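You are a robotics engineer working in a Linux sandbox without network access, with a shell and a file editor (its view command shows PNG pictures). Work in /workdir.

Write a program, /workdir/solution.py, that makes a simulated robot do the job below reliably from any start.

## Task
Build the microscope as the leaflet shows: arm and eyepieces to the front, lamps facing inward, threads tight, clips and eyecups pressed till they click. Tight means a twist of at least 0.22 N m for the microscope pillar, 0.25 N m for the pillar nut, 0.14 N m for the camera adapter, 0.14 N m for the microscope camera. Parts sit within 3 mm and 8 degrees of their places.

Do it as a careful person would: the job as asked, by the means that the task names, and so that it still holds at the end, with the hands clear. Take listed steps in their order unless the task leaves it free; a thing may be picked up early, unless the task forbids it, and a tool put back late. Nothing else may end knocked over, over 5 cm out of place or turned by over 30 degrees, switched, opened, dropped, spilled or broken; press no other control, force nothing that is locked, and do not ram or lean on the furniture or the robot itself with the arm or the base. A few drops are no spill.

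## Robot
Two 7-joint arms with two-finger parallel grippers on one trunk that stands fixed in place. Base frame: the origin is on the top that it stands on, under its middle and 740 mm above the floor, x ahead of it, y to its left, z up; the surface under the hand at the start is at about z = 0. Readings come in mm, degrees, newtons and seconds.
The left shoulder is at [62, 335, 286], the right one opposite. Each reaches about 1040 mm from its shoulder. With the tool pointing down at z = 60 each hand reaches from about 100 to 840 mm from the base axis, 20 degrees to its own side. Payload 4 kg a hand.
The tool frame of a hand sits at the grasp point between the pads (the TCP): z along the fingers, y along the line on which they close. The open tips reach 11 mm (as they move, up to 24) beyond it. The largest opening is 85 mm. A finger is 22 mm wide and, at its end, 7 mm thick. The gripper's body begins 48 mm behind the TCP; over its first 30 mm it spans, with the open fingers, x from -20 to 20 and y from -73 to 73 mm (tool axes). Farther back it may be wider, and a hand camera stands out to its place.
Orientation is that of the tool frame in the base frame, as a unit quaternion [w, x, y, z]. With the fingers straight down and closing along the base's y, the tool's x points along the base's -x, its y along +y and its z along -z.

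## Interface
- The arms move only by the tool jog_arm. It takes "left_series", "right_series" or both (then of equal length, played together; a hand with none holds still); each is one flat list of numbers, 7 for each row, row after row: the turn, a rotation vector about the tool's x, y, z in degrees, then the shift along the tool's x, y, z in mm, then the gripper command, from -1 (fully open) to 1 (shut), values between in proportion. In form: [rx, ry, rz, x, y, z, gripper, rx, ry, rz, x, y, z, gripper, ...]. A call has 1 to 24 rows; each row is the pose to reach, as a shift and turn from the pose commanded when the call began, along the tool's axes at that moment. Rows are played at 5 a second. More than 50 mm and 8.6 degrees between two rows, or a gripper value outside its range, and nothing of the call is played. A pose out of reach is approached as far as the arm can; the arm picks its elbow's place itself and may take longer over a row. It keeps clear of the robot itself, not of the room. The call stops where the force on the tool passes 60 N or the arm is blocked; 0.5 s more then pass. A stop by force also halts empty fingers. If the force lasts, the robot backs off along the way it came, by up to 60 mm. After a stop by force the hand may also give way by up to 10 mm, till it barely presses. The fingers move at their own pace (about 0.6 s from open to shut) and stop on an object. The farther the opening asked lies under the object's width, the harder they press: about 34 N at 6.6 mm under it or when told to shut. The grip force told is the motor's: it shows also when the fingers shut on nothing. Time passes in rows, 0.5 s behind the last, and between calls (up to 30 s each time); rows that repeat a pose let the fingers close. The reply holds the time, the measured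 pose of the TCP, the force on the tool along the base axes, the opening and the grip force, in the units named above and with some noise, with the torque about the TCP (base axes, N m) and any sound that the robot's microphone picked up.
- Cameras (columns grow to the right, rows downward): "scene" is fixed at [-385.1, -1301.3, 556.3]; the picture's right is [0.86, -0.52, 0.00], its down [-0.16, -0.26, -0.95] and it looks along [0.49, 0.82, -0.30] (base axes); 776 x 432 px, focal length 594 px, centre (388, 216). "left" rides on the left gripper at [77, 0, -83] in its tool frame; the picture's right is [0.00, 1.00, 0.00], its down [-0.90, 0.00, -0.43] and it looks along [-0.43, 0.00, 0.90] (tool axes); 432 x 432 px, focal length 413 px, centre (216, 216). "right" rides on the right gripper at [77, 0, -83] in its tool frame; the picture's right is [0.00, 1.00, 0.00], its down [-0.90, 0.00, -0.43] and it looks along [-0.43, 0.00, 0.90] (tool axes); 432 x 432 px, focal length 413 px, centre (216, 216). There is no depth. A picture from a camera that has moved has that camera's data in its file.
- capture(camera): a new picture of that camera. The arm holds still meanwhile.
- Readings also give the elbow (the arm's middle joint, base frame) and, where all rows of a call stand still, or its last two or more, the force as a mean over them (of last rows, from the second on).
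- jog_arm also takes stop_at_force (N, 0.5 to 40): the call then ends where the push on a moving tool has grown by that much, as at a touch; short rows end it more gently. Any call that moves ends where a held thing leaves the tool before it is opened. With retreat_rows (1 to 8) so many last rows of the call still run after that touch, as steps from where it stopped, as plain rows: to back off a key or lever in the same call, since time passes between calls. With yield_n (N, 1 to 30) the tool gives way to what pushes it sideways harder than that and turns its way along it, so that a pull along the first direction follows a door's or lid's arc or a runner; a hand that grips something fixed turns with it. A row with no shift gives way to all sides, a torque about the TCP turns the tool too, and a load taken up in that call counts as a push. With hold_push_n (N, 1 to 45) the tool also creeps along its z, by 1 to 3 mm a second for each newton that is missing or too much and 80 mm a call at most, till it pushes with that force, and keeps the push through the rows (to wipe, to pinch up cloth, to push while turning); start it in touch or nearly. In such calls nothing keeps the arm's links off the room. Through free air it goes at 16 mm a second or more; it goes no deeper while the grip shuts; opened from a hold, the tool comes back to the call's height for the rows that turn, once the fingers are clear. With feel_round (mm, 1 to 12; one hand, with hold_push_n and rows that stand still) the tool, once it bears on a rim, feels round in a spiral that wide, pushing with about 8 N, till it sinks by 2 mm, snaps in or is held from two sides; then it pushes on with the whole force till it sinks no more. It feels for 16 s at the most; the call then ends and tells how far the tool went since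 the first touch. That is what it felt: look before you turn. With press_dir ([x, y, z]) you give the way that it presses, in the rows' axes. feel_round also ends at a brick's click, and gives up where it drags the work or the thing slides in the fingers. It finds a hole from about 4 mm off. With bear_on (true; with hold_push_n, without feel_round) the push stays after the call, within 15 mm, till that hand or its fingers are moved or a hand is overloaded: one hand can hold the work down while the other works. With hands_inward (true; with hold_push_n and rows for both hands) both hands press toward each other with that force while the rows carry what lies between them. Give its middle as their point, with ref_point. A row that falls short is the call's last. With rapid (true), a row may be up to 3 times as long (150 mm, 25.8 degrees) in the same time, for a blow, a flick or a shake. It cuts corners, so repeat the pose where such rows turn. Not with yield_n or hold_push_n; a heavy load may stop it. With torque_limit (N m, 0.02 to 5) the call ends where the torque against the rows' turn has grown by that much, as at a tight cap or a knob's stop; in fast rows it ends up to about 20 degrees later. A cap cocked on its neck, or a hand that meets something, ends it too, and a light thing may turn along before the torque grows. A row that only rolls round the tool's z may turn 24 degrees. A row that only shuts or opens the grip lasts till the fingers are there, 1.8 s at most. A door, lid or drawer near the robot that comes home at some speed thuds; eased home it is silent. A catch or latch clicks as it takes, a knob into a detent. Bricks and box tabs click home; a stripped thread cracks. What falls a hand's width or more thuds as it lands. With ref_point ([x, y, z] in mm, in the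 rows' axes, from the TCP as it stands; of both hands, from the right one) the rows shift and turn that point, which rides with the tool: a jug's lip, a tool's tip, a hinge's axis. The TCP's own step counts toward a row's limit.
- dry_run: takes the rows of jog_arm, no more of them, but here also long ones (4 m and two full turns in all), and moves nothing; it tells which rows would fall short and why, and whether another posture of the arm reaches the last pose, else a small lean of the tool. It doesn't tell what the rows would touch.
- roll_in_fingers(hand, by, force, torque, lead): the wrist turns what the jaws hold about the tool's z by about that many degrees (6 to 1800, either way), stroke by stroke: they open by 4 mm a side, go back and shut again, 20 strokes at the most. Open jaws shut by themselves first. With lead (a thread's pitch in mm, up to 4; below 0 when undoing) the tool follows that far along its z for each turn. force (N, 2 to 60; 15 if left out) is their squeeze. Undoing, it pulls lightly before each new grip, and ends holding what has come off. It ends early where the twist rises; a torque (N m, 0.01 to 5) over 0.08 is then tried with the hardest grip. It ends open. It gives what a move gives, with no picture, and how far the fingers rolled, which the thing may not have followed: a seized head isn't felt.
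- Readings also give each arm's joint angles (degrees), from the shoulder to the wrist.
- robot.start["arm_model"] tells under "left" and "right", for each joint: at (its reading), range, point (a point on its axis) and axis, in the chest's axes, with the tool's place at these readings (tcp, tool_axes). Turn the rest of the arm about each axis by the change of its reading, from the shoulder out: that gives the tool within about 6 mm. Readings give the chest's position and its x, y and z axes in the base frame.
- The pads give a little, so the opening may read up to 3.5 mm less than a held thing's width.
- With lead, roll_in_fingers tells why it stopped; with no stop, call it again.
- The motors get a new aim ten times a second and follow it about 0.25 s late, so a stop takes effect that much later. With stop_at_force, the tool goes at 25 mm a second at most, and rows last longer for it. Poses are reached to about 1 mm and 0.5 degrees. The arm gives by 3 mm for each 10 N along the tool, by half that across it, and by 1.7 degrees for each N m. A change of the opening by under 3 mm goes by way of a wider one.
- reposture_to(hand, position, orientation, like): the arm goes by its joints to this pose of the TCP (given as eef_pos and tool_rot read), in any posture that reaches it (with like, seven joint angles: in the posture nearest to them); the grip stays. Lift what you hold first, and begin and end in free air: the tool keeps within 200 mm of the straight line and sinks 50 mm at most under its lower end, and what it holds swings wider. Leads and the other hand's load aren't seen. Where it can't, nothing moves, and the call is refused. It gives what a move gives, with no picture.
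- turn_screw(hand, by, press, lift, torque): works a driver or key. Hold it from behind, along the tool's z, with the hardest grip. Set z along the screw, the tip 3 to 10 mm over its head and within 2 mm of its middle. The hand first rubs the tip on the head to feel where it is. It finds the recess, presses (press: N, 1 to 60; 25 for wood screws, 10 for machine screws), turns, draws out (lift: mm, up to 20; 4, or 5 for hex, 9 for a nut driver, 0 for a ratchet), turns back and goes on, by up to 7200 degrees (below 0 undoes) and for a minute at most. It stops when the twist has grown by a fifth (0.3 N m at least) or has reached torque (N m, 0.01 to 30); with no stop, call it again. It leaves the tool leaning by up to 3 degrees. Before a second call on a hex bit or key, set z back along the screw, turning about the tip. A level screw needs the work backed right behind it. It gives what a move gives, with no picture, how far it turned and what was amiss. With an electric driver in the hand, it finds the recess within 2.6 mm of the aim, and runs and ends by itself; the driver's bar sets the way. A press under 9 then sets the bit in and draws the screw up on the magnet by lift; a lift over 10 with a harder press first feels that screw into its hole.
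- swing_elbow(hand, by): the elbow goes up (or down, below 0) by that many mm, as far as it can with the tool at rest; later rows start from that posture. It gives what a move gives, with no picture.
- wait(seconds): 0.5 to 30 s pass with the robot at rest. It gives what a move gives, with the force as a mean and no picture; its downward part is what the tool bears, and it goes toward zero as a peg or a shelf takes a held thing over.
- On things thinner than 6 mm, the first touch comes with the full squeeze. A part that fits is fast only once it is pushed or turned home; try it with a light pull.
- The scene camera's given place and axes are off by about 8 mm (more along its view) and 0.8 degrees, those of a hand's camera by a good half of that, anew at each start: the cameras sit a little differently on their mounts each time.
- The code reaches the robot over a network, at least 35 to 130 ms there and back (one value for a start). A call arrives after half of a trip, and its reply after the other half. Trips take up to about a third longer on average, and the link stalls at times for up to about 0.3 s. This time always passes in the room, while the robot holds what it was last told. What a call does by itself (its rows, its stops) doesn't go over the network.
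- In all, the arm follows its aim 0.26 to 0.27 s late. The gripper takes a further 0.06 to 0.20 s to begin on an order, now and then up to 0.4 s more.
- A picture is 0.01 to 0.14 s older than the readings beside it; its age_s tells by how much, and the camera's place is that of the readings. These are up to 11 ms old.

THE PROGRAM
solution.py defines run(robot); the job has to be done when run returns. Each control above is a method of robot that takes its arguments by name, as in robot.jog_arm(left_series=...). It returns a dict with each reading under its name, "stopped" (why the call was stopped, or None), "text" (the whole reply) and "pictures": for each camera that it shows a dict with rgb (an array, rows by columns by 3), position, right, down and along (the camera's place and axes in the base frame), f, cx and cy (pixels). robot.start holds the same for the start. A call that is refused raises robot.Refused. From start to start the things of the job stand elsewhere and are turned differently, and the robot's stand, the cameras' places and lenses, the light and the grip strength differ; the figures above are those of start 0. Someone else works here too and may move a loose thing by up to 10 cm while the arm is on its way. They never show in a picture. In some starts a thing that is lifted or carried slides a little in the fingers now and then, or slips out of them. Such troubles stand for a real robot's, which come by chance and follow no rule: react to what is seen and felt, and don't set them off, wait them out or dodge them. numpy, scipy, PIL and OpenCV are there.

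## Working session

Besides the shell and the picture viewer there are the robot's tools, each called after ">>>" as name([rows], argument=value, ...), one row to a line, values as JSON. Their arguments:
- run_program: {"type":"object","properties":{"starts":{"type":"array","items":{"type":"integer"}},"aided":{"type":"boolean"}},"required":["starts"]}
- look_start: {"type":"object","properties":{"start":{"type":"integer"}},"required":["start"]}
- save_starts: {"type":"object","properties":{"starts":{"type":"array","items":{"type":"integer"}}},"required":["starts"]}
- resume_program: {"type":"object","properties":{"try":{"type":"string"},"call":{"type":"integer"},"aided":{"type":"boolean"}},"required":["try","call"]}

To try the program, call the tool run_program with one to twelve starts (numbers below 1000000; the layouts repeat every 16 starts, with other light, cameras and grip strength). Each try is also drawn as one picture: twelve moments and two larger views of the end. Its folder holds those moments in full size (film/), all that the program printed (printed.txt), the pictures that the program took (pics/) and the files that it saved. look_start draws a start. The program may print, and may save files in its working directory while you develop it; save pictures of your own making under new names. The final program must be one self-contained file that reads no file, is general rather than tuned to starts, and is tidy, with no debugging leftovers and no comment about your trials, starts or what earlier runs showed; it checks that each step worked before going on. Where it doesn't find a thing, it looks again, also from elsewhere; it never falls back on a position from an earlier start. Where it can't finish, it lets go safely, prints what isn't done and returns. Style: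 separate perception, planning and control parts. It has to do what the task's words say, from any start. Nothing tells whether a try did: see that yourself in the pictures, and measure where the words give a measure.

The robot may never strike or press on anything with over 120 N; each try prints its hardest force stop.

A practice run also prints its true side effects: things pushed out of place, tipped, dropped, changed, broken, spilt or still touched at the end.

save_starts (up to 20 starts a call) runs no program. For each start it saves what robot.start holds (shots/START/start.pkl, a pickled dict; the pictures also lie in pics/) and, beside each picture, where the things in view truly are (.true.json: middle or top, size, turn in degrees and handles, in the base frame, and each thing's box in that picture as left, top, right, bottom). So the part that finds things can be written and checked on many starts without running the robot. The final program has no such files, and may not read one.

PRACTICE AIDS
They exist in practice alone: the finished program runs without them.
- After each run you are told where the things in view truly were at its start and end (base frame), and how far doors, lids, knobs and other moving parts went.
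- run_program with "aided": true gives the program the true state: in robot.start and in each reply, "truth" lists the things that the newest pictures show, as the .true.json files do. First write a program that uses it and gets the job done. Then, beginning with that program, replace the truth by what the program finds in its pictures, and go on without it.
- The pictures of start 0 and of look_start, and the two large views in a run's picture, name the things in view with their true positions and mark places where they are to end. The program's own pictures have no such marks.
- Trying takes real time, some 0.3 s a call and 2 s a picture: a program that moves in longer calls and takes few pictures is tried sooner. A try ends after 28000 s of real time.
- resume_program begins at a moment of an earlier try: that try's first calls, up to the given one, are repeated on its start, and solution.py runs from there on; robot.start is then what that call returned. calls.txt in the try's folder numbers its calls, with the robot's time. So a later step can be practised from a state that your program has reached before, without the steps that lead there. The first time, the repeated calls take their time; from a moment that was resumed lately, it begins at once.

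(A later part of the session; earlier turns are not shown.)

```bash
cd /workdir && cat src/50_planning.py
```

```text
# ======================================================================
# Planning
# ======================================================================

HANGING = turn('x', 180)


class Linkage:
    """What an arm reaches with its elbow up.  A posture is six numbers: the bearing,
    distance and height of the wrist from the shoulder, the tool's lean (two) and its roll."""

    NEAREST, FARTHEST = 252, 729

    def __init__(self, start, side):
        model = start['arm_model'][side]
        points, axes = np.array(model['point']), np.array(model['axis'])
        self.shoulder = np.r_[points[0, :2], points[1, 2]] + start['chest position']
        self.upper = abs((points[3] - points[1]) @ axes[2])
        self.fore = abs((points[5] - points[3]) @ axes[4])
        self.tool = abs((model['tcp'] - points[5]) @ axes[6])
        self.signs = np.sign(axes[0, 2]) * np.array([1, 0, -1, 0, -1, 0, -1]) + [0, 1, 0, 1, 0, 1, 0]

    def wrist(self, pose):
        return pose[..., :3, 3] - self.tool * pose[..., :3, 2]

    def posture(self, pose):
        x, y, z = self.wrist(pose) - self.shoulder
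        bearing = heading((x, y))
        local = turn('z', -bearing) @ pose
        lean = unit(np.array([local[1, 2], -local[0, 2]])) * angle_between(local[:3, 2], -UP)
        roll = -heading((from_twist(np.r_[0, 0, 0, -lean, 0]) @ local)[:3, 0])
        return np.r_[bearing, np.hypot(x, y), z, lean, roll]

    def pose(self, posture):
        bearing, distance, height, *lean, roll = posture
        return (shift(*self.shoulder) @ turn('z', bearing) @ shift(distance, 0, height)
                @ from_twist([0, 0, 0, *lean, 0]) @ HANGING @ turn('z', roll) @ shift(z=self.tool))

    def within_reach(self, posture):
        """The posture with the wrist drawn in or pushed out as far as it must be."""
        limits = np.sqrt(np.maximum(np.square([self.NEAREST, self.FARTHEST]) - posture[2] ** 2, 0))
        return np.r_[posture[0], np.clip(posture[1], *limits), posture[2:]]

    def joints(self, poses):
        """The joint angles (times the signs, as the arm reads them); NaN where the wrist is out of reach."""
        x, y, z = (self.wrist(poses) - self.shoulder).T
        span = np.sqrt(x * x + y * y + z * z)
        span = np.where((self.NEAREST - 3 < span) & (span < self.FARTHEST + 3), span, np.nan)
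        elbow = np.arccos((span ** 2 - self.upper ** 2 - self.fore ** 2) / (2 * self.upper * self.fore))
        lift = np.arccos(z / span) - np.arctan2(self.fore * np.sin(elbow), self.upper + self.fore * np.cos(elbow))
        bearing = np.arctan2(y, x)
        xs, ys, zs = poses[..., 0, :3].T, poses[..., 1, :3].T, poses[..., 2, :3].T
        outward, across = xs * np.cos(bearing) + ys * np.sin(bearing), ys * np.cos(bearing) - xs * np.sin(bearing)
        cos, sin = np.cos(lift + elbow), np.sin(lift + elbow)
        under, along = outward * cos - zs * sin, outward * sin + zs * cos
        twist, bend = np.arctan2(across[2], under[2]), np.arccos(np.clip(along[2], -1, 1))
        roll, flip = np.arctan2(-along[1], along[0]), np.abs(twist) > np.radians(110)
        angles = [bearing, lift, 0 * lift, elbow, twist + np.pi * flip, np.where(flip, -bend, bend), roll + np.pi * flip]
        return wrap(np.degrees(angles))

    def elbow(self, joints):
        return self.shoulder + apply(turn('z', joints[0]) @ turn('y', joints[1]), [0, 0, self.upper])

    def strain(self, poses):
        """How awkward poses are; infinite where the arm doesn't reach them."""
        bearing, _, _, elbow, twist, bend, roll = self.joints(poses)
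        reached = (abs(bearing) < 150) & (abs(bend) < 112) & (abs(roll) < 160) & (abs(wrap(twist + roll)) < 165)
        cost = (ramp(elbow, 40, 15) + ramp(elbow, 132, 143) + ramp(abs(roll), 45, 120) + ramp(bend, 25, 0) / 2
                + ramp(abs(bend), 95, 112) + ramp(abs(twist), 30, 100) + ramp(abs(bearing), 90, 140))
        return np.where(reached, cost, np.inf)


def ramp(value, start, end):
    """A cost that is 0 up to the start, and has grown to 1 at the end."""
    return np.maximum((value - start) / (end - start), 0) ** 2


class Room:
    """The things that a hand must keep clear of, as a cloud of points above the desk.
    With some slack, the hand may brush them by that much."""

    FAR = 30.0

    def __init__(self, clouds, slack=0.0):
        self.points, self.slack = np.vstack(clouds).astype(np.float32), slack
        self.high = self.points[self.points[:, 2] > 170]

    def around(self, pose, radius=330):
        """The part of the room that matters for work at a pose."""
        close = np.linalg.norm(self.points[:, :2] - pose[:2, 3], axis=1) < radius
        return Room([self.points[close], self.high], self.slack)

    def clearance(self, pose, boxes, desk=True):
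        """The least distance from some boxes, which ride on a pose, to the things and to the desk."""
        middles, halves = boxes.mean(2), np.ptp(boxes, axis=2) / 2
        local = (self.points - pose[:3, 3].astype(np.float32)) @ pose[:3, :3].astype(np.float32)
        low, high = boxes[..., 0].min(0) - self.FAR, boxes[..., 1].max(0) + self.FAR
        for axis in (1, 0, 2):
            local = local[(local[:, axis] > low[axis]) & (local[:, axis] < high[axis])]
        result = self.FAR
        if len(local):
            outside = np.abs(local[:, None] - middles) - halves
            distance = np.sqrt(np.square(np.maximum(outside, 0)).sum(2).min()) + min(outside.max(2).min(), 0)
            result = min(result, distance + self.slack)
        if desk:
            result = min(result, (pose[2, 3] + middles @ pose[2, :3] - halves @ np.abs(pose[2, :3])).min())
        return result

    def blocks_sight(self, eye, target):
        """Whether things stand in the line from a camera to a target."""
        way = unit(eye - target)
        along = (self.points - target) @ way
        return ((along > 70) & (np.square(self.points - target).sum(1) - along ** 2 < 15 ** 2)).any()

    def arm_clearance(self, linkage, pose):
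        """The least distance from the links between the gripper and the elbow."""
        joints = linkage.joints(pose)
        if np.isnan(joints[1]):
            return -np.inf
        chain = [apply(pose, [0, 0, -220]), linkage.wrist(pose), linkage.elbow(joints)]
        result = min(chain[0][2], chain[1][2])
        for a, b in zip(chain, chain[1:]):
            share = np.clip((self.high - a) @ (b - a) / ((b - a) @ (b - a)), 0, 1)
            result = np.linalg.norm(self.high - a - share[:, None] * (b - a), axis=1).min(initial=result)
        return result - 55


def arm_cloud(linkage, pose):
    """Points round the links of an arm that holds its tool at a pose."""
    chain = [linkage.shoulder, linkage.elbow(linkage.joints(pose)), linkage.wrist(pose), pose[:3, 3]]
    spine = np.vstack([np.linspace(a, b, 12) for a, b in zip(chain, chain[1:])])
    return (spine[:, None] + 75 * unit(np.array(list(itertools.product((-1, 0, 1), repeat=3)), float))).reshape(-1, 3)


def swept_back(boxes, distance):
    """The room that some boxes take as they come in along their z."""
    boxes = boxes.copy()
    boxes[:, 2, 0] -= distance
    return boxes


def load_box(mesh, pose):
    """The bounds of a held part in the tool frame."""
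    points = apply(pose, mesh.cloud)
    return np.c_[points.min(0), points.max(0)][None]


def camera_pose(target, distance, azimuth, slant):
    """A camera that looks down at a target from one side."""
    return shift(*target) @ turn('z', azimuth) @ turn('y', slant) @ shift(z=distance) @ HANGING @ turn('z', 90)


STAND_OFF = 80.0      # a hand looks at a part from this far back, and comes in from there
TILTS = (0, 15, -15, 25, -25, 35, -35, 45, -45, 55, -55, 70, -70, 90, -90)
SIDES = ('left', 'right')


@dataclass(eq=False)
class Grasp:
    """The fingers on a part, tilted from the axis of a grip; a shallow grasp suits a part that lies on its side.
    The pose is the tool's, in the part's frame."""
    grip: Grip
    azimuth: float
    tilt: float
    shallow: bool = False

    def __post_init__(self):
        grip = self.grip
        sin, cos = np.sin(np.radians(abs(self.tilt))), np.cos(np.radians(self.tilt))
        self.depth = max(22 * cos - 11 * max(1 - abs(self.tilt) / 40, 0), 8)
        if self.shallow:
            self.depth = min(self.depth, grip.width / 2 + grip.room - 2)
        corner, slope = 22 * cos - self.depth, sin / max(cos, 1e-6)
        lowest = grip.floor - max(corner - grip.shoulder, 0) * slope
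        start = lowest + max(corner, 0) * slope
        self.length = min(grip.top - start, 38 / max(cos, 1e-6), 22 / max(sin, 1e-6))
        frame = turn(*grip.turned) @ shift(grip.centre) @ turn('z', self.azimuth)
        self.contact = apply(frame, [0, 0, start + self.length / 2])
        tip = shift(np.sign(self.tilt) * (corner - 11 * cos), 0, lowest + 11 * sin) @ turn('y', self.tilt) @ HANGING
        self.pose = frame @ tip @ shift(z=-fingertip_reach(grip.width))

    def opening(self, gape=10):
        return min(self.grip.width + gape, 85)

    def fits(self, own):
        """Whether the fingers hold the part, and the hand comes in clear of the rest of it."""
        return (self.length > 2.5 and own.clearance(self.pose, hand_boxes(self.grip.width), desk=False) > -1.5
                and own.clearance(self.pose, swept_back(hand_boxes(self.opening()), STAND_OFF), desk=False) > 0.4)


@lru_cache(maxsize=4)
def possible_grasps(kind, grips):
    """The grasps that some grips allow on a kind of part."""
    own, families, drawbacks = Room([MESHES[kind].cloud]), [], []
    for (rank, grip), tilt, shallow in itertools.product(enumerate(grips), TILTS, (False, True)):
        if shallow and (abs(tilt) < 30 or Grasp(grip, 0, tilt).depth == Grasp(grip, 0, tilt, True).depth):
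            continue
        grasps = [Grasp(grip, azimuth, tilt, shallow) for azimuth in grip.azimuths]
        for family in [[grasp] for grasp in grasps] if SYMMETRY[kind] == 360 else [grasps]:
            if family[0].fits(own):
                families.append(family)
                drawbacks.append(min(rank, 2) * 0.75 + 2 * ramp(family[0].length, min(grip.top - grip.floor, 10), 2.5))
    return GraspSet(kind, families, drawbacks)


class GraspSet:
    """Families of grasps on a kind of part.  Those of one family differ by a turn after which
    the part looks the same, so that it may be taken with one and left with another."""

    def __init__(self, kind, families, drawbacks):
        self.kind, self.drawbacks = kind, np.array(drawbacks)
        self.grasps = [grasp for family in families for grasp in family]
        self.bounds = np.cumsum([0, *map(len, families)])
        self.poses = np.array([grasp.pose for grasp in self.grasps])
        self.levers = np.array([(MESHES[kind].mass_centre - grasp.contact) / max(grasp.length, 8) for grasp in self.grasps])
        boxes = {family[0].grip: hand_boxes(family[0].grip.width) for family in families}
        boxes = np.array([boxes[grasp.grip] for grasp in self.grasps])
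        self.middles, self.halves = boxes.mean(3), np.ptp(boxes, axis=3) / 2

    def heights(self, tools):
        """How high each box of the hand is, for the tool's pose in each grasp."""
        rows = tools[:, None, 2]
        return rows[..., 3] + (self.middles * rows[..., :3] - self.halves * np.abs(rows[..., :3])).sum(2)


@dataclass(eq=False)
class Station:
    """A part's pose where it is taken or left, the way by which it leaves or comes, the height of
    the surface under it, and the cost of using that place.  A thread is worked along its axis.
    The sweep is how far the hand is to turn the part there, clockwise."""
    pose: np.ndarray
    way: np.ndarray
    floor: float = 0.0
    fee: float = 0.0
    threaded: bool = False
    part: Part = None
    sweep: float = 0.0

    def swept(self, tool, share=1.0):
        return self.pose @ turn('z', -share * self.sweep) @ inverse(self.pose) @ tool


def station_of(part):
    return Station(part.pose, 40 * UP, min(part.cloud[:, 2].min(), 20), part=part)


@dataclass
class Berth:
    """A hand at a station: its grasp, and how wide the fingers may open there."""
    station: Station
    grasp: Grasp
    opening: float

    @property
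    def tool(self):
        return self.station.pose @ self.grasp.pose

    def distance_from(self, body):
        return Room([body.cloud]).clearance(self.tool, swept_back(hand_boxes(self.opening), STAND_OFF), desk=False)


@dataclass
class Transfer:
    """How a hand takes a part and where it leaves it."""
    side: str
    start: Berth
    end: Berth
    cost: float

    @property
    def goal(self):
        return self.end.tool @ inverse(self.start.grasp.pose)


class Site:
    """What each grasp costs at a station, for each hand.  The costs are guessed
    from the arms' reach, and checked against the things round about on demand."""

    GUESS = 0.7

    def __init__(self, planner, grasps, station, rooms):
        self.planner, self.grasps, self.station, self.rooms = planner, grasps, station, rooms
        self.tools = tools = station.pose @ grasps.poses
        heights = grasps.heights(tools) - station.floor
        lean = np.degrees(np.arccos(np.clip(-tools[:, :3, 2] @ unit(station.way), -1, 1)))
        torque = (np.cross(grasps.levers @ station.pose[:3, :3].T, WEIGHTS[grasps.kind] * UP) * tools[:, :3, 1]).sum(1)
        shared = self.GUESS + lean / 60 + 2 * ramp(np.abs(torque) / (0.27 * planner.strength), 0.2, 0.9)
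        usable = (heights[:, :4].min(1) > 0.5) & (heights[:, 4:].min(1) > 2.5) & (lean < (1 if station.threaded else 100))
        self.costs = np.full((len(SIDES), len(tools)), np.inf)
        for costs, side in zip(self.costs, SIDES):
            strains = [planner.linkages[side].strain(poses) for poses in self.stages(tools[usable])]
            costs[usable] = shared[usable] + np.max(strains, axis=0)
        for side, tool, penalty in planner.shunned:
            alike = (tools[:, :3, :3] * tool[:3, :3]).sum((1, 2)) > 2.85
            self.costs[SIDES.index(side), alike & (np.linalg.norm(tools[:, :3, 3] - tool[:3, 3], axis=1) < 12)] += penalty
        self.openings = np.zeros(self.costs.shape)
        self.table = np.minimum.reduceat(self.costs, grasps.bounds[:-1], axis=1)

    def stages(self, tool):
        return tool, tool @ shift(z=-STAND_OFF), self.station.swept(shift(*self.station.way) @ tool)

    @cached_property
    def surroundings(self):
        return [self.rooms[side].around(self.station.pose) for side in SIDES]

    def berth(self, hand, family):
        """The best berth of a family, after as many checks as it takes to know it."""
        first, last = self.grasps.bounds[family:family + 2]
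        while True:
            best = first + self.costs[hand, first:last].argmin()
            self.table[hand, family] = self.costs[hand, best]
            if self.openings[hand, best] or self.costs[hand, best] == np.inf:
                return Berth(self.station, self.grasps.grasps[best], self.openings[hand, best])
            cost, self.openings[hand, best] = self.check(hand, self.grasps.grasps[best], self.tools[best])
            self.costs[hand, best] += cost - self.GUESS

    def check(self, hand, grasp, tool):
        """The cost of the tight spots as the hand comes in open and moves the part along its way, and the opening."""
        room, station, way, shut = self.surroundings[hand], self.station, self.station.way, hand_boxes(grasp.grip.width)
        for gape, cost in ((10, 0.0), (6, 1.0), (3.5, 3.0)):
            opened = hand_boxes(grasp.opening(gape))
            tips = room.clearance(tool, np.vstack([swept_back(opened[:4], STAND_OFF), shut[:2]]))
            rest = room.clearance(tool, swept_back(opened[4:], STAND_OFF)) if tips > -3 else -9
            if not -3.5 < min(tips - 0.5, rest - 2.5) <= 0:
                break
        for share in np.linspace(0, 1, int(np.linalg.norm(way) // 30 + abs(station.sweep) // 8) + 2)[1:]:
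            moved = station.swept(shift(*way * share) @ tool, share)
            rest = min(rest, room.clearance(moved, shut[2:])) if rest > 2.5 else 0
        linkage = self.planner.linkages[SIDES[hand]]
        links = min(room.arm_clearance(linkage, pose) for pose in self.stages(tool)) if rest > 2.5 and tips > 0.5 else 0
        cost += 2 * ramp(rest, 16, 2.5) + ramp(tips, 6, 0) / 2 + ramp(links, 60, 10)
        return cost if links > 10 else np.inf, grasp.opening(gape)


def cheapest_chain(sources, stops, targets, drawbacks):
    """The cost and the legs of the best way from a source to a target, by up to three stops, as the
    sites' tables have it.  A leg holds the site it starts from, the one it ends at, a hand and a family."""
    ends, best = stops + targets, (np.inf, [])
    tables, fees = np.array([site.table.ravel() for site in ends]), np.array([site.station.fee for site in ends])
    leaving, chains = np.array([site.table.ravel() + site.station.fee for site in sources]), [[] for _ in sources]
    for starts in [sources, *[stops] * 3 * bool(stops)]:
        origins = leaving.argmin(0)
        arriving = leaving.min(0) + np.tile(drawbacks, len(SIDES)) + tables
        costs = arriving.min(1) + fees
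        chains = [chains[origins[column]] + [(starts[origins[column]], end, *divmod(column, len(drawbacks)))]
                  for end, column in zip(ends, arriving.argmin(1))]
        last = len(stops) + costs[len(stops):].argmin()
        best = min(best, (costs[last], chains[last]), key=lambda entry: entry[0])
        leaving = (costs[:, None] + tables)[:len(stops)]
        if leaving.min(initial=np.inf) + tables[len(stops):].min() >= best[0]:
            break
    return best


class Planner:
    """Chooses grasps, and places to look from."""

    DEAREST = 32.0

    def __init__(self, linkages, mounts):
        self.linkages, self.mounts = linkages, mounts
        self.strength = 17.0
        self.shunned = []       # a hand, a pose of its tool that has given trouble, and the cost of trying it again

    def transfer(self, kind, source, stops, targets, rooms):
        """The first transfer on the best way for a part from a source to one of the targets,
        if need be by stops where it is put down and taken anew."""
        grasps = possible_grasps(kind, GRIPS[kind])
        sources, stops, targets = ([Site(self, grasps, station, rooms) for station in stations]
                                   for stations in ([source], stops, targets))
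        while targets:
            cost, legs = cheapest_chain(sources, stops, targets, grasps.drawbacks)
            if cost > self.DEAREST:
                break
            visits = [(site, hand, family) for *sites, hand, family in legs for site in sites]
            if all(self.confirms(*visit) for visit in [visits[0], *visits[:0:-1]]):
                start, end, hand, family = legs[0]
                return Transfer(SIDES[hand], start.berth(hand, family), end.berth(hand, family), cost)
        return None

    @staticmethod
    def confirms(site, hand, family):
        guess = site.table[hand, family]
        site.berth(hand, family)
        return site.table[hand, family] <= guess

    def delivery(self, kind, side, grasp, stations, rooms):
        """The best berth at one of some stations for a hand that has its grasp already, or None."""
        hand, grasps = SIDES.index(side), GraspSet(kind, [[grasp]], [0])
        sites = [Site(self, grasps, station, rooms) for station in stations]
        while sites:
            site = min(sites, key=lambda site: site.table[hand, 0] + site.station.fee)
            if site.table[hand, 0] == np.inf:
                break
            if self.confirms(site, hand, 0):
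                return site.berth(hand, 0)
        return None

    def hold(self, station, grips, rooms):
        """The best way to take hold of a part that stays where it is."""
        site = Site(self, possible_grasps(station.part.kind, grips), station, rooms)
        while True:
            costs = site.table + site.grasps.drawbacks
            hand, family = np.unravel_index(costs.argmin(), costs.shape)
            if costs.min() > self.DEAREST:
                return None
            if self.confirms(site, hand, family):
                return Transfer(SIDES[hand], site.berth(hand, family), site.berth(hand, family), costs.min())

    def viewpoint(self, side, room, target, distance, slant, roll):
        """The cost and the tool's pose of a look at a target, as near to a roll of the wrist as may be."""
        linkage = self.linkages[side]
        azimuth = heading(target[:2] - linkage.shoulder[:2]) + roll
        variants = list(itertools.product((0, -20, 20, -45, 45, -70, 70), (1, 0.9, 1.15), (0, -15, 15, -35, 30)))
        cameras = np.array([camera_pose(target, distance * share, azimuth + extra, slant + more) for extra, share, more in variants])
        tools = cameras @ inverse(self.mounts[side])
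        costs = linkage.strain(tools) + np.abs(np.array(variants) - [0, 1, 0]) @ [1 / 100, 2, 1 / 20]
        best = np.inf, None
        for cost, camera, tool in sorted(zip(costs, cameras, tools), key=lambda option: option[0]):
            if cost >= min(best[0], 4):
                break
            if min(room.clearance(tool, hand_boxes(85)), room.arm_clearance(linkage, tool)) > 20:
                best = min(best, (cost + 2 * room.blocks_sight(camera[:3, 3], target), tool), key=lambda option: option[0])
        return best


class Router:
    """Finds a way for a hand, as poses, that passes over the things between a start and a goal."""

    def __init__(self, linkage, room, boxes, start, goal):
        self.linkage, self.room, self.boxes, self.start, self.goal = linkage, room, boxes, start, goal
        self.ends = [(pose[:3, 3], room.clearance(pose, boxes) - 2) for pose in (start, goal)]
        self.margin = None

    def find(self, loaded):
        first, last = self.linkage.posture(self.start), self.linkage.posture(self.goal)
        for self.margin in (25, 12, 5):
            way = loaded and self.margin > 20 and self.low_first(first, last) or self.along(first, last)
            for height in np.arange(max(self.start[2, 3], self.goal[2, 3]), 620, 45):
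                way = way or self.over(first, last, height)
            if way:
                return [self.start, *way[1:-1], self.goal]
        return None

    def low_first(self, first, last):
        """Low over the desk, where a part would not fall far, and up to a high goal only near it."""
        for rise, share in itertools.product((35, 70, 105), (0.8, 0.65, 0.5, 0.35)):
            if self.goal[2, 3] > self.start[2, 3] + rise + 60:
                near_goal = first + share * (last - first)
                corners = [np.r_[posture[:2], height, posture[3:]] for posture, height in
                           ((first, first[2] + rise), (near_goal, first[2] + rise), (near_goal, last[2]))]
                way = self.along(first, *corners, last)
                if way:
                    return way
        return None

    def over(self, first, last, height):
        """Up to a height, across at it, if need be with the arm drawn in or stretched, and down."""
        a, up = self.climb(first, height - self.start[2, 3])
        b, down = self.climb(last, height - self.goal[2, 3]) if up else (None, None)
        if down:
            for distance in (None, min(a[1], b[1]), max(a[1], b[1])):
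                bends = [np.r_[end[0], distance, end[2:]] for end in (a, b) if distance]
                across = self.along(a, *bends, b)
                if across:
                    return up + across + down[::-1]
        return None

    def climb(self, posture, rise):
        """The posture reached and the way up to it: straight, or after a step aside where things are close."""
        steps = [(0, 0), (0, 60), (9, 0), (-9, 0), (0, -60), (9, 60), (-9, 60)]
        for step in steps[:1 if self.margin > 20 else None]:
            aside = posture + np.r_[step, min(rise, 30), 0, 0, 0]
            top = posture + np.r_[step, rise, 0, 0, 0]
            way = self.along(posture, aside, top)
            if way:
                return top, way
        return None, None

    def along(self, *postures):
        """The poses on straight lines through some postures, or None if one isn't clear."""
        poses = []
        for a, b in zip(postures, postures[1:]):
            size = np.abs(b - a) * [0.017 * max(a[1], b[1]), 1, 1, 6, 6, 2]
            poses += [self.linkage.pose(self.linkage.within_reach(posture))
                      for posture in np.linspace(a, b, int(np.linalg.norm(size) // 20) + 2)]
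        return poses if all(map(self.clear, poses[::4] + poses)) else None

    def clear(self, pose):
        wanted = min(self.margin, *(room + 0.1 * np.linalg.norm(pose[:3, 3] - end) for end, room in self.ends))
        return self.room.clearance(pose, self.boxes) > wanted and self.room.arm_clearance(self.linkage, pose) > min(wanted, 10)
```

```bash
cd /workdir && cat src/60_control.py src/62_crew.py
```

```text
# ======================================================================
# Control
# ======================================================================

class Trouble(Exception):
    """Something didn't go as planned."""


class OutOfReach(Trouble):
    """No hand can get at a part."""


def paced(poses, stride, swing):
    """Poses along a path, one for each row, that start and end gently."""
    costs = [max(distance / stride, angle / swing) for distance, angle in map(gap, poses, poses[1:])]
    marks = np.r_[0, np.cumsum(costs)] + 1e-9 * np.arange(len(poses))
    count = int(np.ceil(marks[-1] + (1.2 if marks[-1] > 1 else 0)))
    paces = np.minimum(np.minimum(np.arange(count), np.arange(count)[::-1]) * 0.6 + 0.4, 1)
    places = np.interp(np.cumsum(paces) / paces.sum() * marks[-1], marks, np.arange(len(poses)))
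    return [between(poses[i], poses[i + 1], place - i) for place in places for i in [min(int(place), len(poses) - 2)]]


class Hand:
    """An arm with its gripper and its camera."""

    GIVE = np.array([0.15, 0.15, 0.3])      # mm for each N along the tool's axes

    def __init__(self, robot, readings, sounds, side):
        self.robot, self.readings, self.sounds, self.side = robot, readings, sounds, side
        self.linkage = Linkage(robot.start, side)
        self.mount = inverse(self.pose) @ View(robot.start['pictures'][side], side).told
        self.mount_error = np.eye(4)
        self.command = -1.0

    def read(self, name):
        return np.array(self.readings[f'{self.side}_{name}'], float)

    @property
    def pose(self):
        return make_pose(Rotation.from_quat(np.roll(self.read('tool_rot'), -1)).as_matrix(), self.read('eef_pos'))

    @property
    def width(self):
        return float(self.read('width'))

    @property
    def roll(self):
        return self.read('joint angles')[6] * self.linkage.signs[6]

    def deflection(self, force):
        """How far a force on the tool moves it."""
        axes = self.pose[:3, :3]
        return axes @ (self.GIVE * (force @ axes))

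    def call(self, control, **arguments):
        reply = getattr(self.robot, control)(**arguments)
        self.readings.update(reply)
        self.sounds += re.findall('snap|click|pop', str(reply.get('sound') or reply.get('heard') or ''))
        return reply

    def series(self, moves, commands=None):
        """The rows for some moves, with turns that go on past half a turn."""
        values, last = [], np.zeros(3)
        for move, command in zip(moves, commands or itertools.repeat(self.command)):
            offset, rotation = np.split(to_twist(move), 2)
            last = min(rotation, rotation - 360 * unit(rotation), key=lambda vector: np.linalg.norm(vector - last))
            values += [*last, *offset, command]
        return {f'{self.side}_series': [float(value) for value in values]}

    def play(self, poses, widths=None, **options):
        """Plays a row for each pose, with the fingers at some widths or as they were last aimed.
        Returns why the rows were stopped, or None."""
        origin = self.pose
        commands = [self.aim_fingers(width) for width in widths] if widths else [self.command] * len(poses)
        for first in range(0, len(poses), 23):
            chunk = slice(first, first + 23)
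            stopped = self.call('jog_arm', **self.series(inverse(origin) @ poses[chunk], commands[chunk]), **options)['stopped']
            if stopped:
                return stopped
            origin = poses[chunk][-1]
        return None

    def reaches(self, poses):
        """Whether the arm could go through some poses."""
        try:
            return 'fall short' not in self.robot.dry_run(**self.series(inverse(self.pose) @ poses))['text']
        except self.robot.Refused:
            return False

    def follow(self, poses, stride=46.0, **options):
        return self.play(paced(poses, stride, 8.0), **options)

    def glide(self, goal, stride=46.0, **options):
        return self.follow([self.pose, goal], stride, **options)

    def slide(self, vector, stride=46.0, **options):
        """Moves by a vector given in the base frame."""
        return self.glide(shift(*vector) @ self.pose, stride, **options)

    def twist(self, centre, degrees, pace, **options):
        """Turns clockwise about the upright line through a point."""
        shares = np.linspace(0, 1, int(np.ceil(abs(degrees) / pace)) + 1)[1:]
        return self.play([shift(*centre[:2]) @ turn('z', -degrees * share) @ shift(*-centre[:2]) @ self.pose
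                          for share in shares], **options)

    def press(self, direction, force):
        self.play([self.pose] * 4, hold_push_n=force, press_dir=(direction @ self.pose[:3, :3]).tolist())

    def rest(self):
        """Waits a moment, and returns the mean force on the tool."""
        self.call('wait', seconds=0.5)
        return self.read('mean force')

    def torque_about(self, centre):
        """The torque on the tool about the upright line through a point."""
        return np.cross(self.pose[:3, 3] - centre, self.read('ft_force'))[2] / 1000 + self.read('torque')[2]

    def settle(self, goal, tolerance=0.4):
        """Trims the pose till it is at the goal."""
        self.rest()
        for _ in range(3):
            distance, angle = gap(self.pose, goal)
            if distance < tolerance and angle < 0.3:
                break
            self.glide(goal)

    def aim_fingers(self, width):
        """Sets the opening that the fingers take during the next move."""
        self.command = float(np.clip(1 - width / 42.5, -1, 1))
        return self.command

    def set_opening(self, width):
        self.aim_fingers(width)
        self.play([self.pose] * 2)
        for _ in range(4):
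            before = self.width
            self.rest()
            if abs(self.width - before) < 0.7:
                break

    def look(self):
        for _ in range(4):
            before = self.pose
            self.rest()
            if gap(before, self.pose)[0] < 0.5:
                break
        picture = self.robot.capture(camera=self.side)['pictures'][self.side]
        fingers = Body(Mesh([block(*box, DARK) for box in finger_boxes(self.width)]), self.pose)
        return View(picture, self.side, self.mount_error, [fingers])

    def reposture(self, goal):
        rotation = np.roll(Rotation.from_matrix(goal[:3, :3]).as_quat(), 1)
        self.call('reposture_to', hand=self.side, position=goal[:3, 3].tolist(), orientation=rotation.tolist(),
                  like=(self.linkage.joints(goal) * self.linkage.signs).tolist())

    def raise_elbow(self):
        """Brings the elbow back up if it has swung aside."""
        joints = self.linkage.joints(self.pose)
        if np.linalg.norm(self.read('elbow') - self.linkage.elbow(joints)) > 60:
            self.call('swing_elbow', hand=self.side, by=300)


class Crew:
    """Both arms at the desk.  One moves and looks while the other waits out of its way."""

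    PARKS = {'left': (35, 330, 400, 0, 0, 0), 'right': (-80, 400, 380, 0, 0, 0)}

    # For the parts that show their places well: how far they may have shifted and turned,
    # and how many pixels of their outline it takes to tell.
    PLAY = {'base': (1.2, 0.4, 150), 'clip': (0.7, 6, 80), 'arm': (1.2, 2, 500), 'zoom': (1.0, 0, 250),
            'head': (1.2, 6, 500), 'camera': (0.7, 4, 150)}

    def __init__(self, robot):
        readings, self.refusal = dict(robot.start), robot.Refused
        self.sounds, self.offsets = [], itertools.cycle((40, -50, 90, 0))
        self.hands = {side: Hand(robot, readings, self.sounds, side) for side in self.PARKS}
        self.parks = {side: hand.linkage.pose(self.PARKS[side]) for side, hand in self.hands.items()}
        self.desk = Desk([hand.linkage.shoulder for hand in self.hands.values()])
        self.planner = Planner({side: hand.linkage for side, hand in self.hands.items()},
                               {side: hand.mount for side, hand in self.hands.items()})

    def other(self, hand):
        return self.hands['left' if hand.side == 'right' else 'right']

    def heard_last(self, *sounds):
        return bool(self.sounds) and self.sounds[-1] in sounds

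    def room(self, side, without=(), clutter=True, slack=0.0):
        """What an arm must keep clear of."""
        other = self.other(self.hands[side])
        return Room([arm_cloud(other.linkage, self.parks[other.side]), self.desk.back_wall(),
                     self.desk.clutter[:None if clutter else 0], *(body.cloud for body in self.desk.things(without))], slack)

    def rooms(self, without=(), clutter=True, slack=0.0):
        return {side: self.room(side, without, clutter, slack) for side in self.hands}

    def stops(self, part, wish, keep_off=(), held=False):
        """Stations on free places at which a part may be put down, as near to a wish as may be.
        For a part that is held already there are more turns, and as a last resort the way it was found."""
        rests = [part.mesh.toppled(np.array(side, float)) for side in STEADY_SIDES[part.kind]]
        fees = [2.5 if rest[2, 2] > 0.999 else 4.0 if SYMMETRY[part.kind] else 5.5 for rest in rests]
        stations = []
        for rest, fee in [*zip(rests, fees), *[(part.pose, 15.0)] * held]:
            points = apply(rest, part.mesh.cloud)
            rest = shift(*-apply(rest, part.mesh.middle)[:2], -points[:, 2].min()) @ rest
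            radius = np.linalg.norm(apply(rest, part.mesh.cloud)[:, :2 if fee < 15 else 3], axis=1).max()
            period = SYMMETRY[part.kind] if rest[2, 2] > 0.999 and not held else 360
            stations += [Station(shift(*place) @ turn('z', yaw) @ rest, 40 * UP, fee=fee + rank / 20)
                         for rank, place in enumerate(self.desk.places_near(wish, radius, keep_off))
                         for yaw in range(0, period, 45) or (0,)]
        return stations

    def route(self, hand, start, goal, boxes, without=(), loaded=False):
        """The poses of a clear way for a hand, or None."""
        routers = (Router(hand.linkage, self.room(hand.side, without, clutter), boxes, start, goal) for clutter in (True, False))
        return next(filter(None, (router.find(loaded) for router in routers)), None)

    def travel(self, hand, goal, load=None):
        """Takes a hand, with the bounds of its load, to a pose, over the things in between."""
        if goal is not self.parks[hand.side]:
            self.park(self.other(hand))
        boxes = hand_boxes(85) if load is None else np.vstack([hand_boxes(hand.width), load])
        for _ in range(2):
            route = self.route(hand, hand.pose, goal, boxes, loaded=load is not None)
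            if route is None:
                raise Trouble('there is no clear way for the arm')
            stopped = hand.follow(route)
            if stopped:
                raise Trouble(f'the {hand.side} arm was stopped: {stopped}')
            hand.raise_elbow()
            distance, angle = gap(hand.pose, goal)
            if distance < 8 and angle < 4:
                return
            log('short', hand.side, distance, angle, hand.read('joint angles'), hand.readings['text'][-300:])  #DEV
        self.planner.shunned.append((hand.side, goal @ shift(z=STAND_OFF), 3.0))
        raise Trouble(f'the {hand.side} arm fell short of its goal')

    def park(self, hand):
        if gap(hand.pose, self.parks[hand.side])[0] > 20:
            self.travel(hand, self.parks[hand.side])

    def get_ready(self):
        """Brings both arms to their waiting places with the elbows up, and notes how hard they grip."""
        for hand in self.hands.values():
            hand.slide((390 - hand.pose[2, 3]) * UP)
        forces = []
        for side in ('right', 'left'):
            hand = self.hands[side]
            try:
                hand.reposture(self.parks[side])
            except hand.robot.Refused:
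                self.park(hand)
            hand.set_opening(0)
            forces.append(float(hand.read('finger_force')))
            hand.aim_fingers(85)
        self.planner.strength = max(forces)
        log('strength', forces)  #DEV

    def look_at(self, target, distance, slant, roll, sides=None):
        """A view of a target in a list, which is empty if no arm can take it."""
        target = np.array(target, float)
        options = [(*self.planner.viewpoint(side, self.room(side), target, distance, slant, roll), side)
                   for side in sides or self.hands]
        cost, pose, side = min(options, key=lambda option: option[0])
        if cost > 3.5:
            log('no viewpoint', target, distance, slant, roll, cost)  #DEV
            return []
        self.hands[side].aim_fingers(85)
        try:
            self.travel(self.hands[side], pose)
        except Trouble as trouble:
            print(f'A look is left out: {trouble}.')
            return []
        return [self.hands[side].look()]

    def survey(self, offset=0):
        """Views of the whole desk, row by row, and of its front edge."""
        views = []
        for side, rows, edge in (('left', (290, 100, -90), [(50, -150)]),
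                                 ('right', (-850, -660, -470, -280), [(50, 150), (0, -560)])):
            for number, y in enumerate(rows):
                way = 1 if number % 2 else -1
                for x, slant, roll in [(130, 22, -45), (330, 10, 0), (530, 0, 45)][::-way]:
                    views += self.look_at((x + offset / 3, y - offset, 0), 470, slant, roll * way, [side])
            for x, y in edge:
                views += self.look_at((x, y + offset / 3, 0), 470, 0, offset / 2, [side])
        return views

    def calibrate(self, views):
        errors = calibrate(views, {side: hand.mount_error for side, hand in self.hands.items()})
        for side, hand in self.hands.items():
            hand.mount_error = errors[side]
            log('mount', side, to_twist(errors[side]))  #DEV

    def take_stock(self):
        """Finds the parts, and finds from close looks at the bare desk how the cameras sit."""
        views = self.survey()
        self.calibrate(views)
        self.desk.take_stock(views)
        log_parts(self.desk, views)  #DEV
        if self.desk.missing():
            views += self.survey(offset=80)
            self.calibrate(views)
            self.desk.take_stock(views)
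            log_parts(self.desk, views)  #DEV
        for side in ('right', 'left'):
            for place in self.bare_places(side)[:4]:
                close = [view for roll in (-70, 0, 70) for view in self.look_at(place, 190, 25.5, roll, [side])]
                views += close
                if len(close) == 3:
                    break
        self.calibrate(views)
        if 'base' not in self.desk.built:
            raise Trouble('the base is not to be seen')
        self.locate('base', views_of(self.desk.built['base'], views, count=8), loose=True)

    def bare_places(self, side):
        """Free places of the desk, first those that an arm reaches with ease."""
        shoulder = self.hands[side].linkage.shoulder
        places = [np.r_[place, 0] for radius in (90, 60) for place in sorted(
            self.desk.free_places(radius), key=lambda place: abs(np.linalg.norm(place - shoulder[:2]) - 450))]
        room = self.room(side)
        return list(itertools.islice((place for place in places if all(
            self.planner.viewpoint(side, room, place, 190, 25.5, roll)[0] < 1 for roll in (-70, 0, 70))), 4))

    def look_round(self, target, distance, rolls=(-70, 0, 70)):
        """Views of a target from several sides."""
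        views = [view for roll in rolls for view in self.look_at(target, distance, 20, roll)]
        if len(views) < 2:
            views += [view for roll in rolls for view in self.look_at(target, distance + 110, 10, roll)]
        return views

    def locate(self, name, views, loose=False):
        """Corrects the place of a built part from views, by way of the nearest part that shows it well;
        returns whether they showed it.  If the look is loose or the fit poor, it may have moved farther."""
        desk = self.desk
        while desk.built[name].kind not in self.PLAY:
            name = STEP_OF[name].onto
        part, others = desk.built[name], [other for other in desk.built.values() if other is not desk.built[name]]
        play, turning, length = self.PLAY[part.kind]

        def fits(mesh, scale, yaws):
            return [fit_pose(Body(mesh, part.pose @ turn('z', yaw * turning)), views, [scale * play] * 2 + [0, 0, 0, turning],
                             others, part.pose) for yaw in yaws if views]

        fit = max(fits(LANDMARKS[part.kind], 1, [0]), key=lambda fit: fit.support, default=Fit(part.pose, 0, 0))
        if loose or fit.support < 0.45:
            wider = max(fits(LANDMARKS[part.kind], 2, (0, -2.5, 2.5, -5, 5)), key=lambda fit: fit.support, default=fit)
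            fit = wider if wider.support > fit.support + 0.05 else fit
        log('locate', name, to_twist(inverse(part.pose) @ fit.pose), fit.support, round(fit.length), keep=views and (Body(LANDMARKS[part.kind], fit.pose), *views))  #DEV
        if fit.length > length and fit.support > 0.33:
            desk.move_built(name, fit.pose)
            return True
        if fit.length > length and name == 'base' and fits(part.mesh, 2, [0])[0].support < 0.33:
            desk.base_in_doubt = True
            raise Trouble('the base is not where it was')
        return False

    def find_base(self):
        """Looks for the base, and for what is built on it, round where it was."""
        desk, base = self.desk, self.desk.built['base']
        views = self.look_round(base.middle, 480)
        known = desk.things(desk.built.values())
        volume = Volume(views, base.middle[:2] - 260, base.middle[:2] + 260, known)
        guesses = [base.pose, *(pose for _, pose in volume.candidates('base', np.eye(4), True, 8))]
        fits = [fit_pose(Body(base.mesh, pose), views, [3, 3, 0, 0, 0, 2], known) for pose in guesses]
        best = max(fits, key=lambda fit: fit.support - gap(fit.pose, base.pose)[1] / 1000)
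        log('find base', to_twist(inverse(base.pose) @ best.pose), best.support)  #DEV
        if best.support > 0.35:
            desk.move_built('base', best.pose)
        desk.base_in_doubt = False
        self.locate('base', views, loose=True)
        top = list(desk.built)[-1]
        self.locate(top, self.look_round(desk.built[top].middle, 280, (-45, 45)), loose=True)

    def find_in_guide(self, step, seat, least=Desk.LIKELY):
        """A part that was lost near its seat and is in the guide there, or None."""
        desk = self.desk
        if not desk.lost or np.linalg.norm(desk.lost[-1][:2] - seat[:2, 3]) > 130:
            return None
        views = self.look_round(apply(seat, MESHES[step.kind].middle), 200 + MESHES[step.kind].radius)
        heights = np.arange(0, min(step.mouth, 24) + 1, 2.0)
        yaws = range(-30, 31, 15) if step.kind in ('clip', 'arm', 'head', 'camera') else (0,)
        part = max((examine(step.kind, seat @ shift(z=z) @ turn('z', yaw), views, desk.things(), 0.3)
                    for z in heights for yaw in yaws), key=lambda part: part.quality)
        offset = to_twist(inverse(seat) @ part.pose)
        log('in guide', offset, part.quality, keep=views and (part, *views))  #DEV
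        if part.quality < least or np.linalg.norm(offset[:2]) > 4:
            return None
        desk.parts.append(part)
        desk.lost.pop()
        return part

    def find_missing(self):
        """Looks for the missing parts: round where they were last, then all over the desk."""
        desk = self.desk
        while desk.lost:
            place = desk.lost.pop()
            if desk.missing():
                views = self.look_round(place * [1, 1, 0], 430)
                desk.review(views)
                desk.search_near(views, place, 220)
                log_parts(desk, views)  #DEV
        if desk.missing():
            views = self.survey(next(self.offsets))
            desk.review(views)
            desk.take_stock(views)
            desk.lost.clear()
            if desk.missing():
                desk.mistakes.clear()
            log_parts(desk, views)  #DEV

    def inspect(self, part):
        """Takes a close look at a part that lies askew or was poorly seen, and finds it anew."""
        views = self.look_round(part.middle, 200 + part.mesh.radius)
        if len(views) > 1:
            self.desk.forget(part)
            self.desk.search_near(views, part.middle, 40 + part.mesh.radius, [part])
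            log_parts(self.desk, views, part.kind)  #DEV
            if self.desk.missing()[part.kind]:
                self.desk.mistakes.append(part)
                raise Trouble(f'the {part.kind} is not where it seemed to be')
            self.desk.lost.pop()
            part = [other for other in self.desk.parts if other.kind == part.kind][-1]
        return part
```

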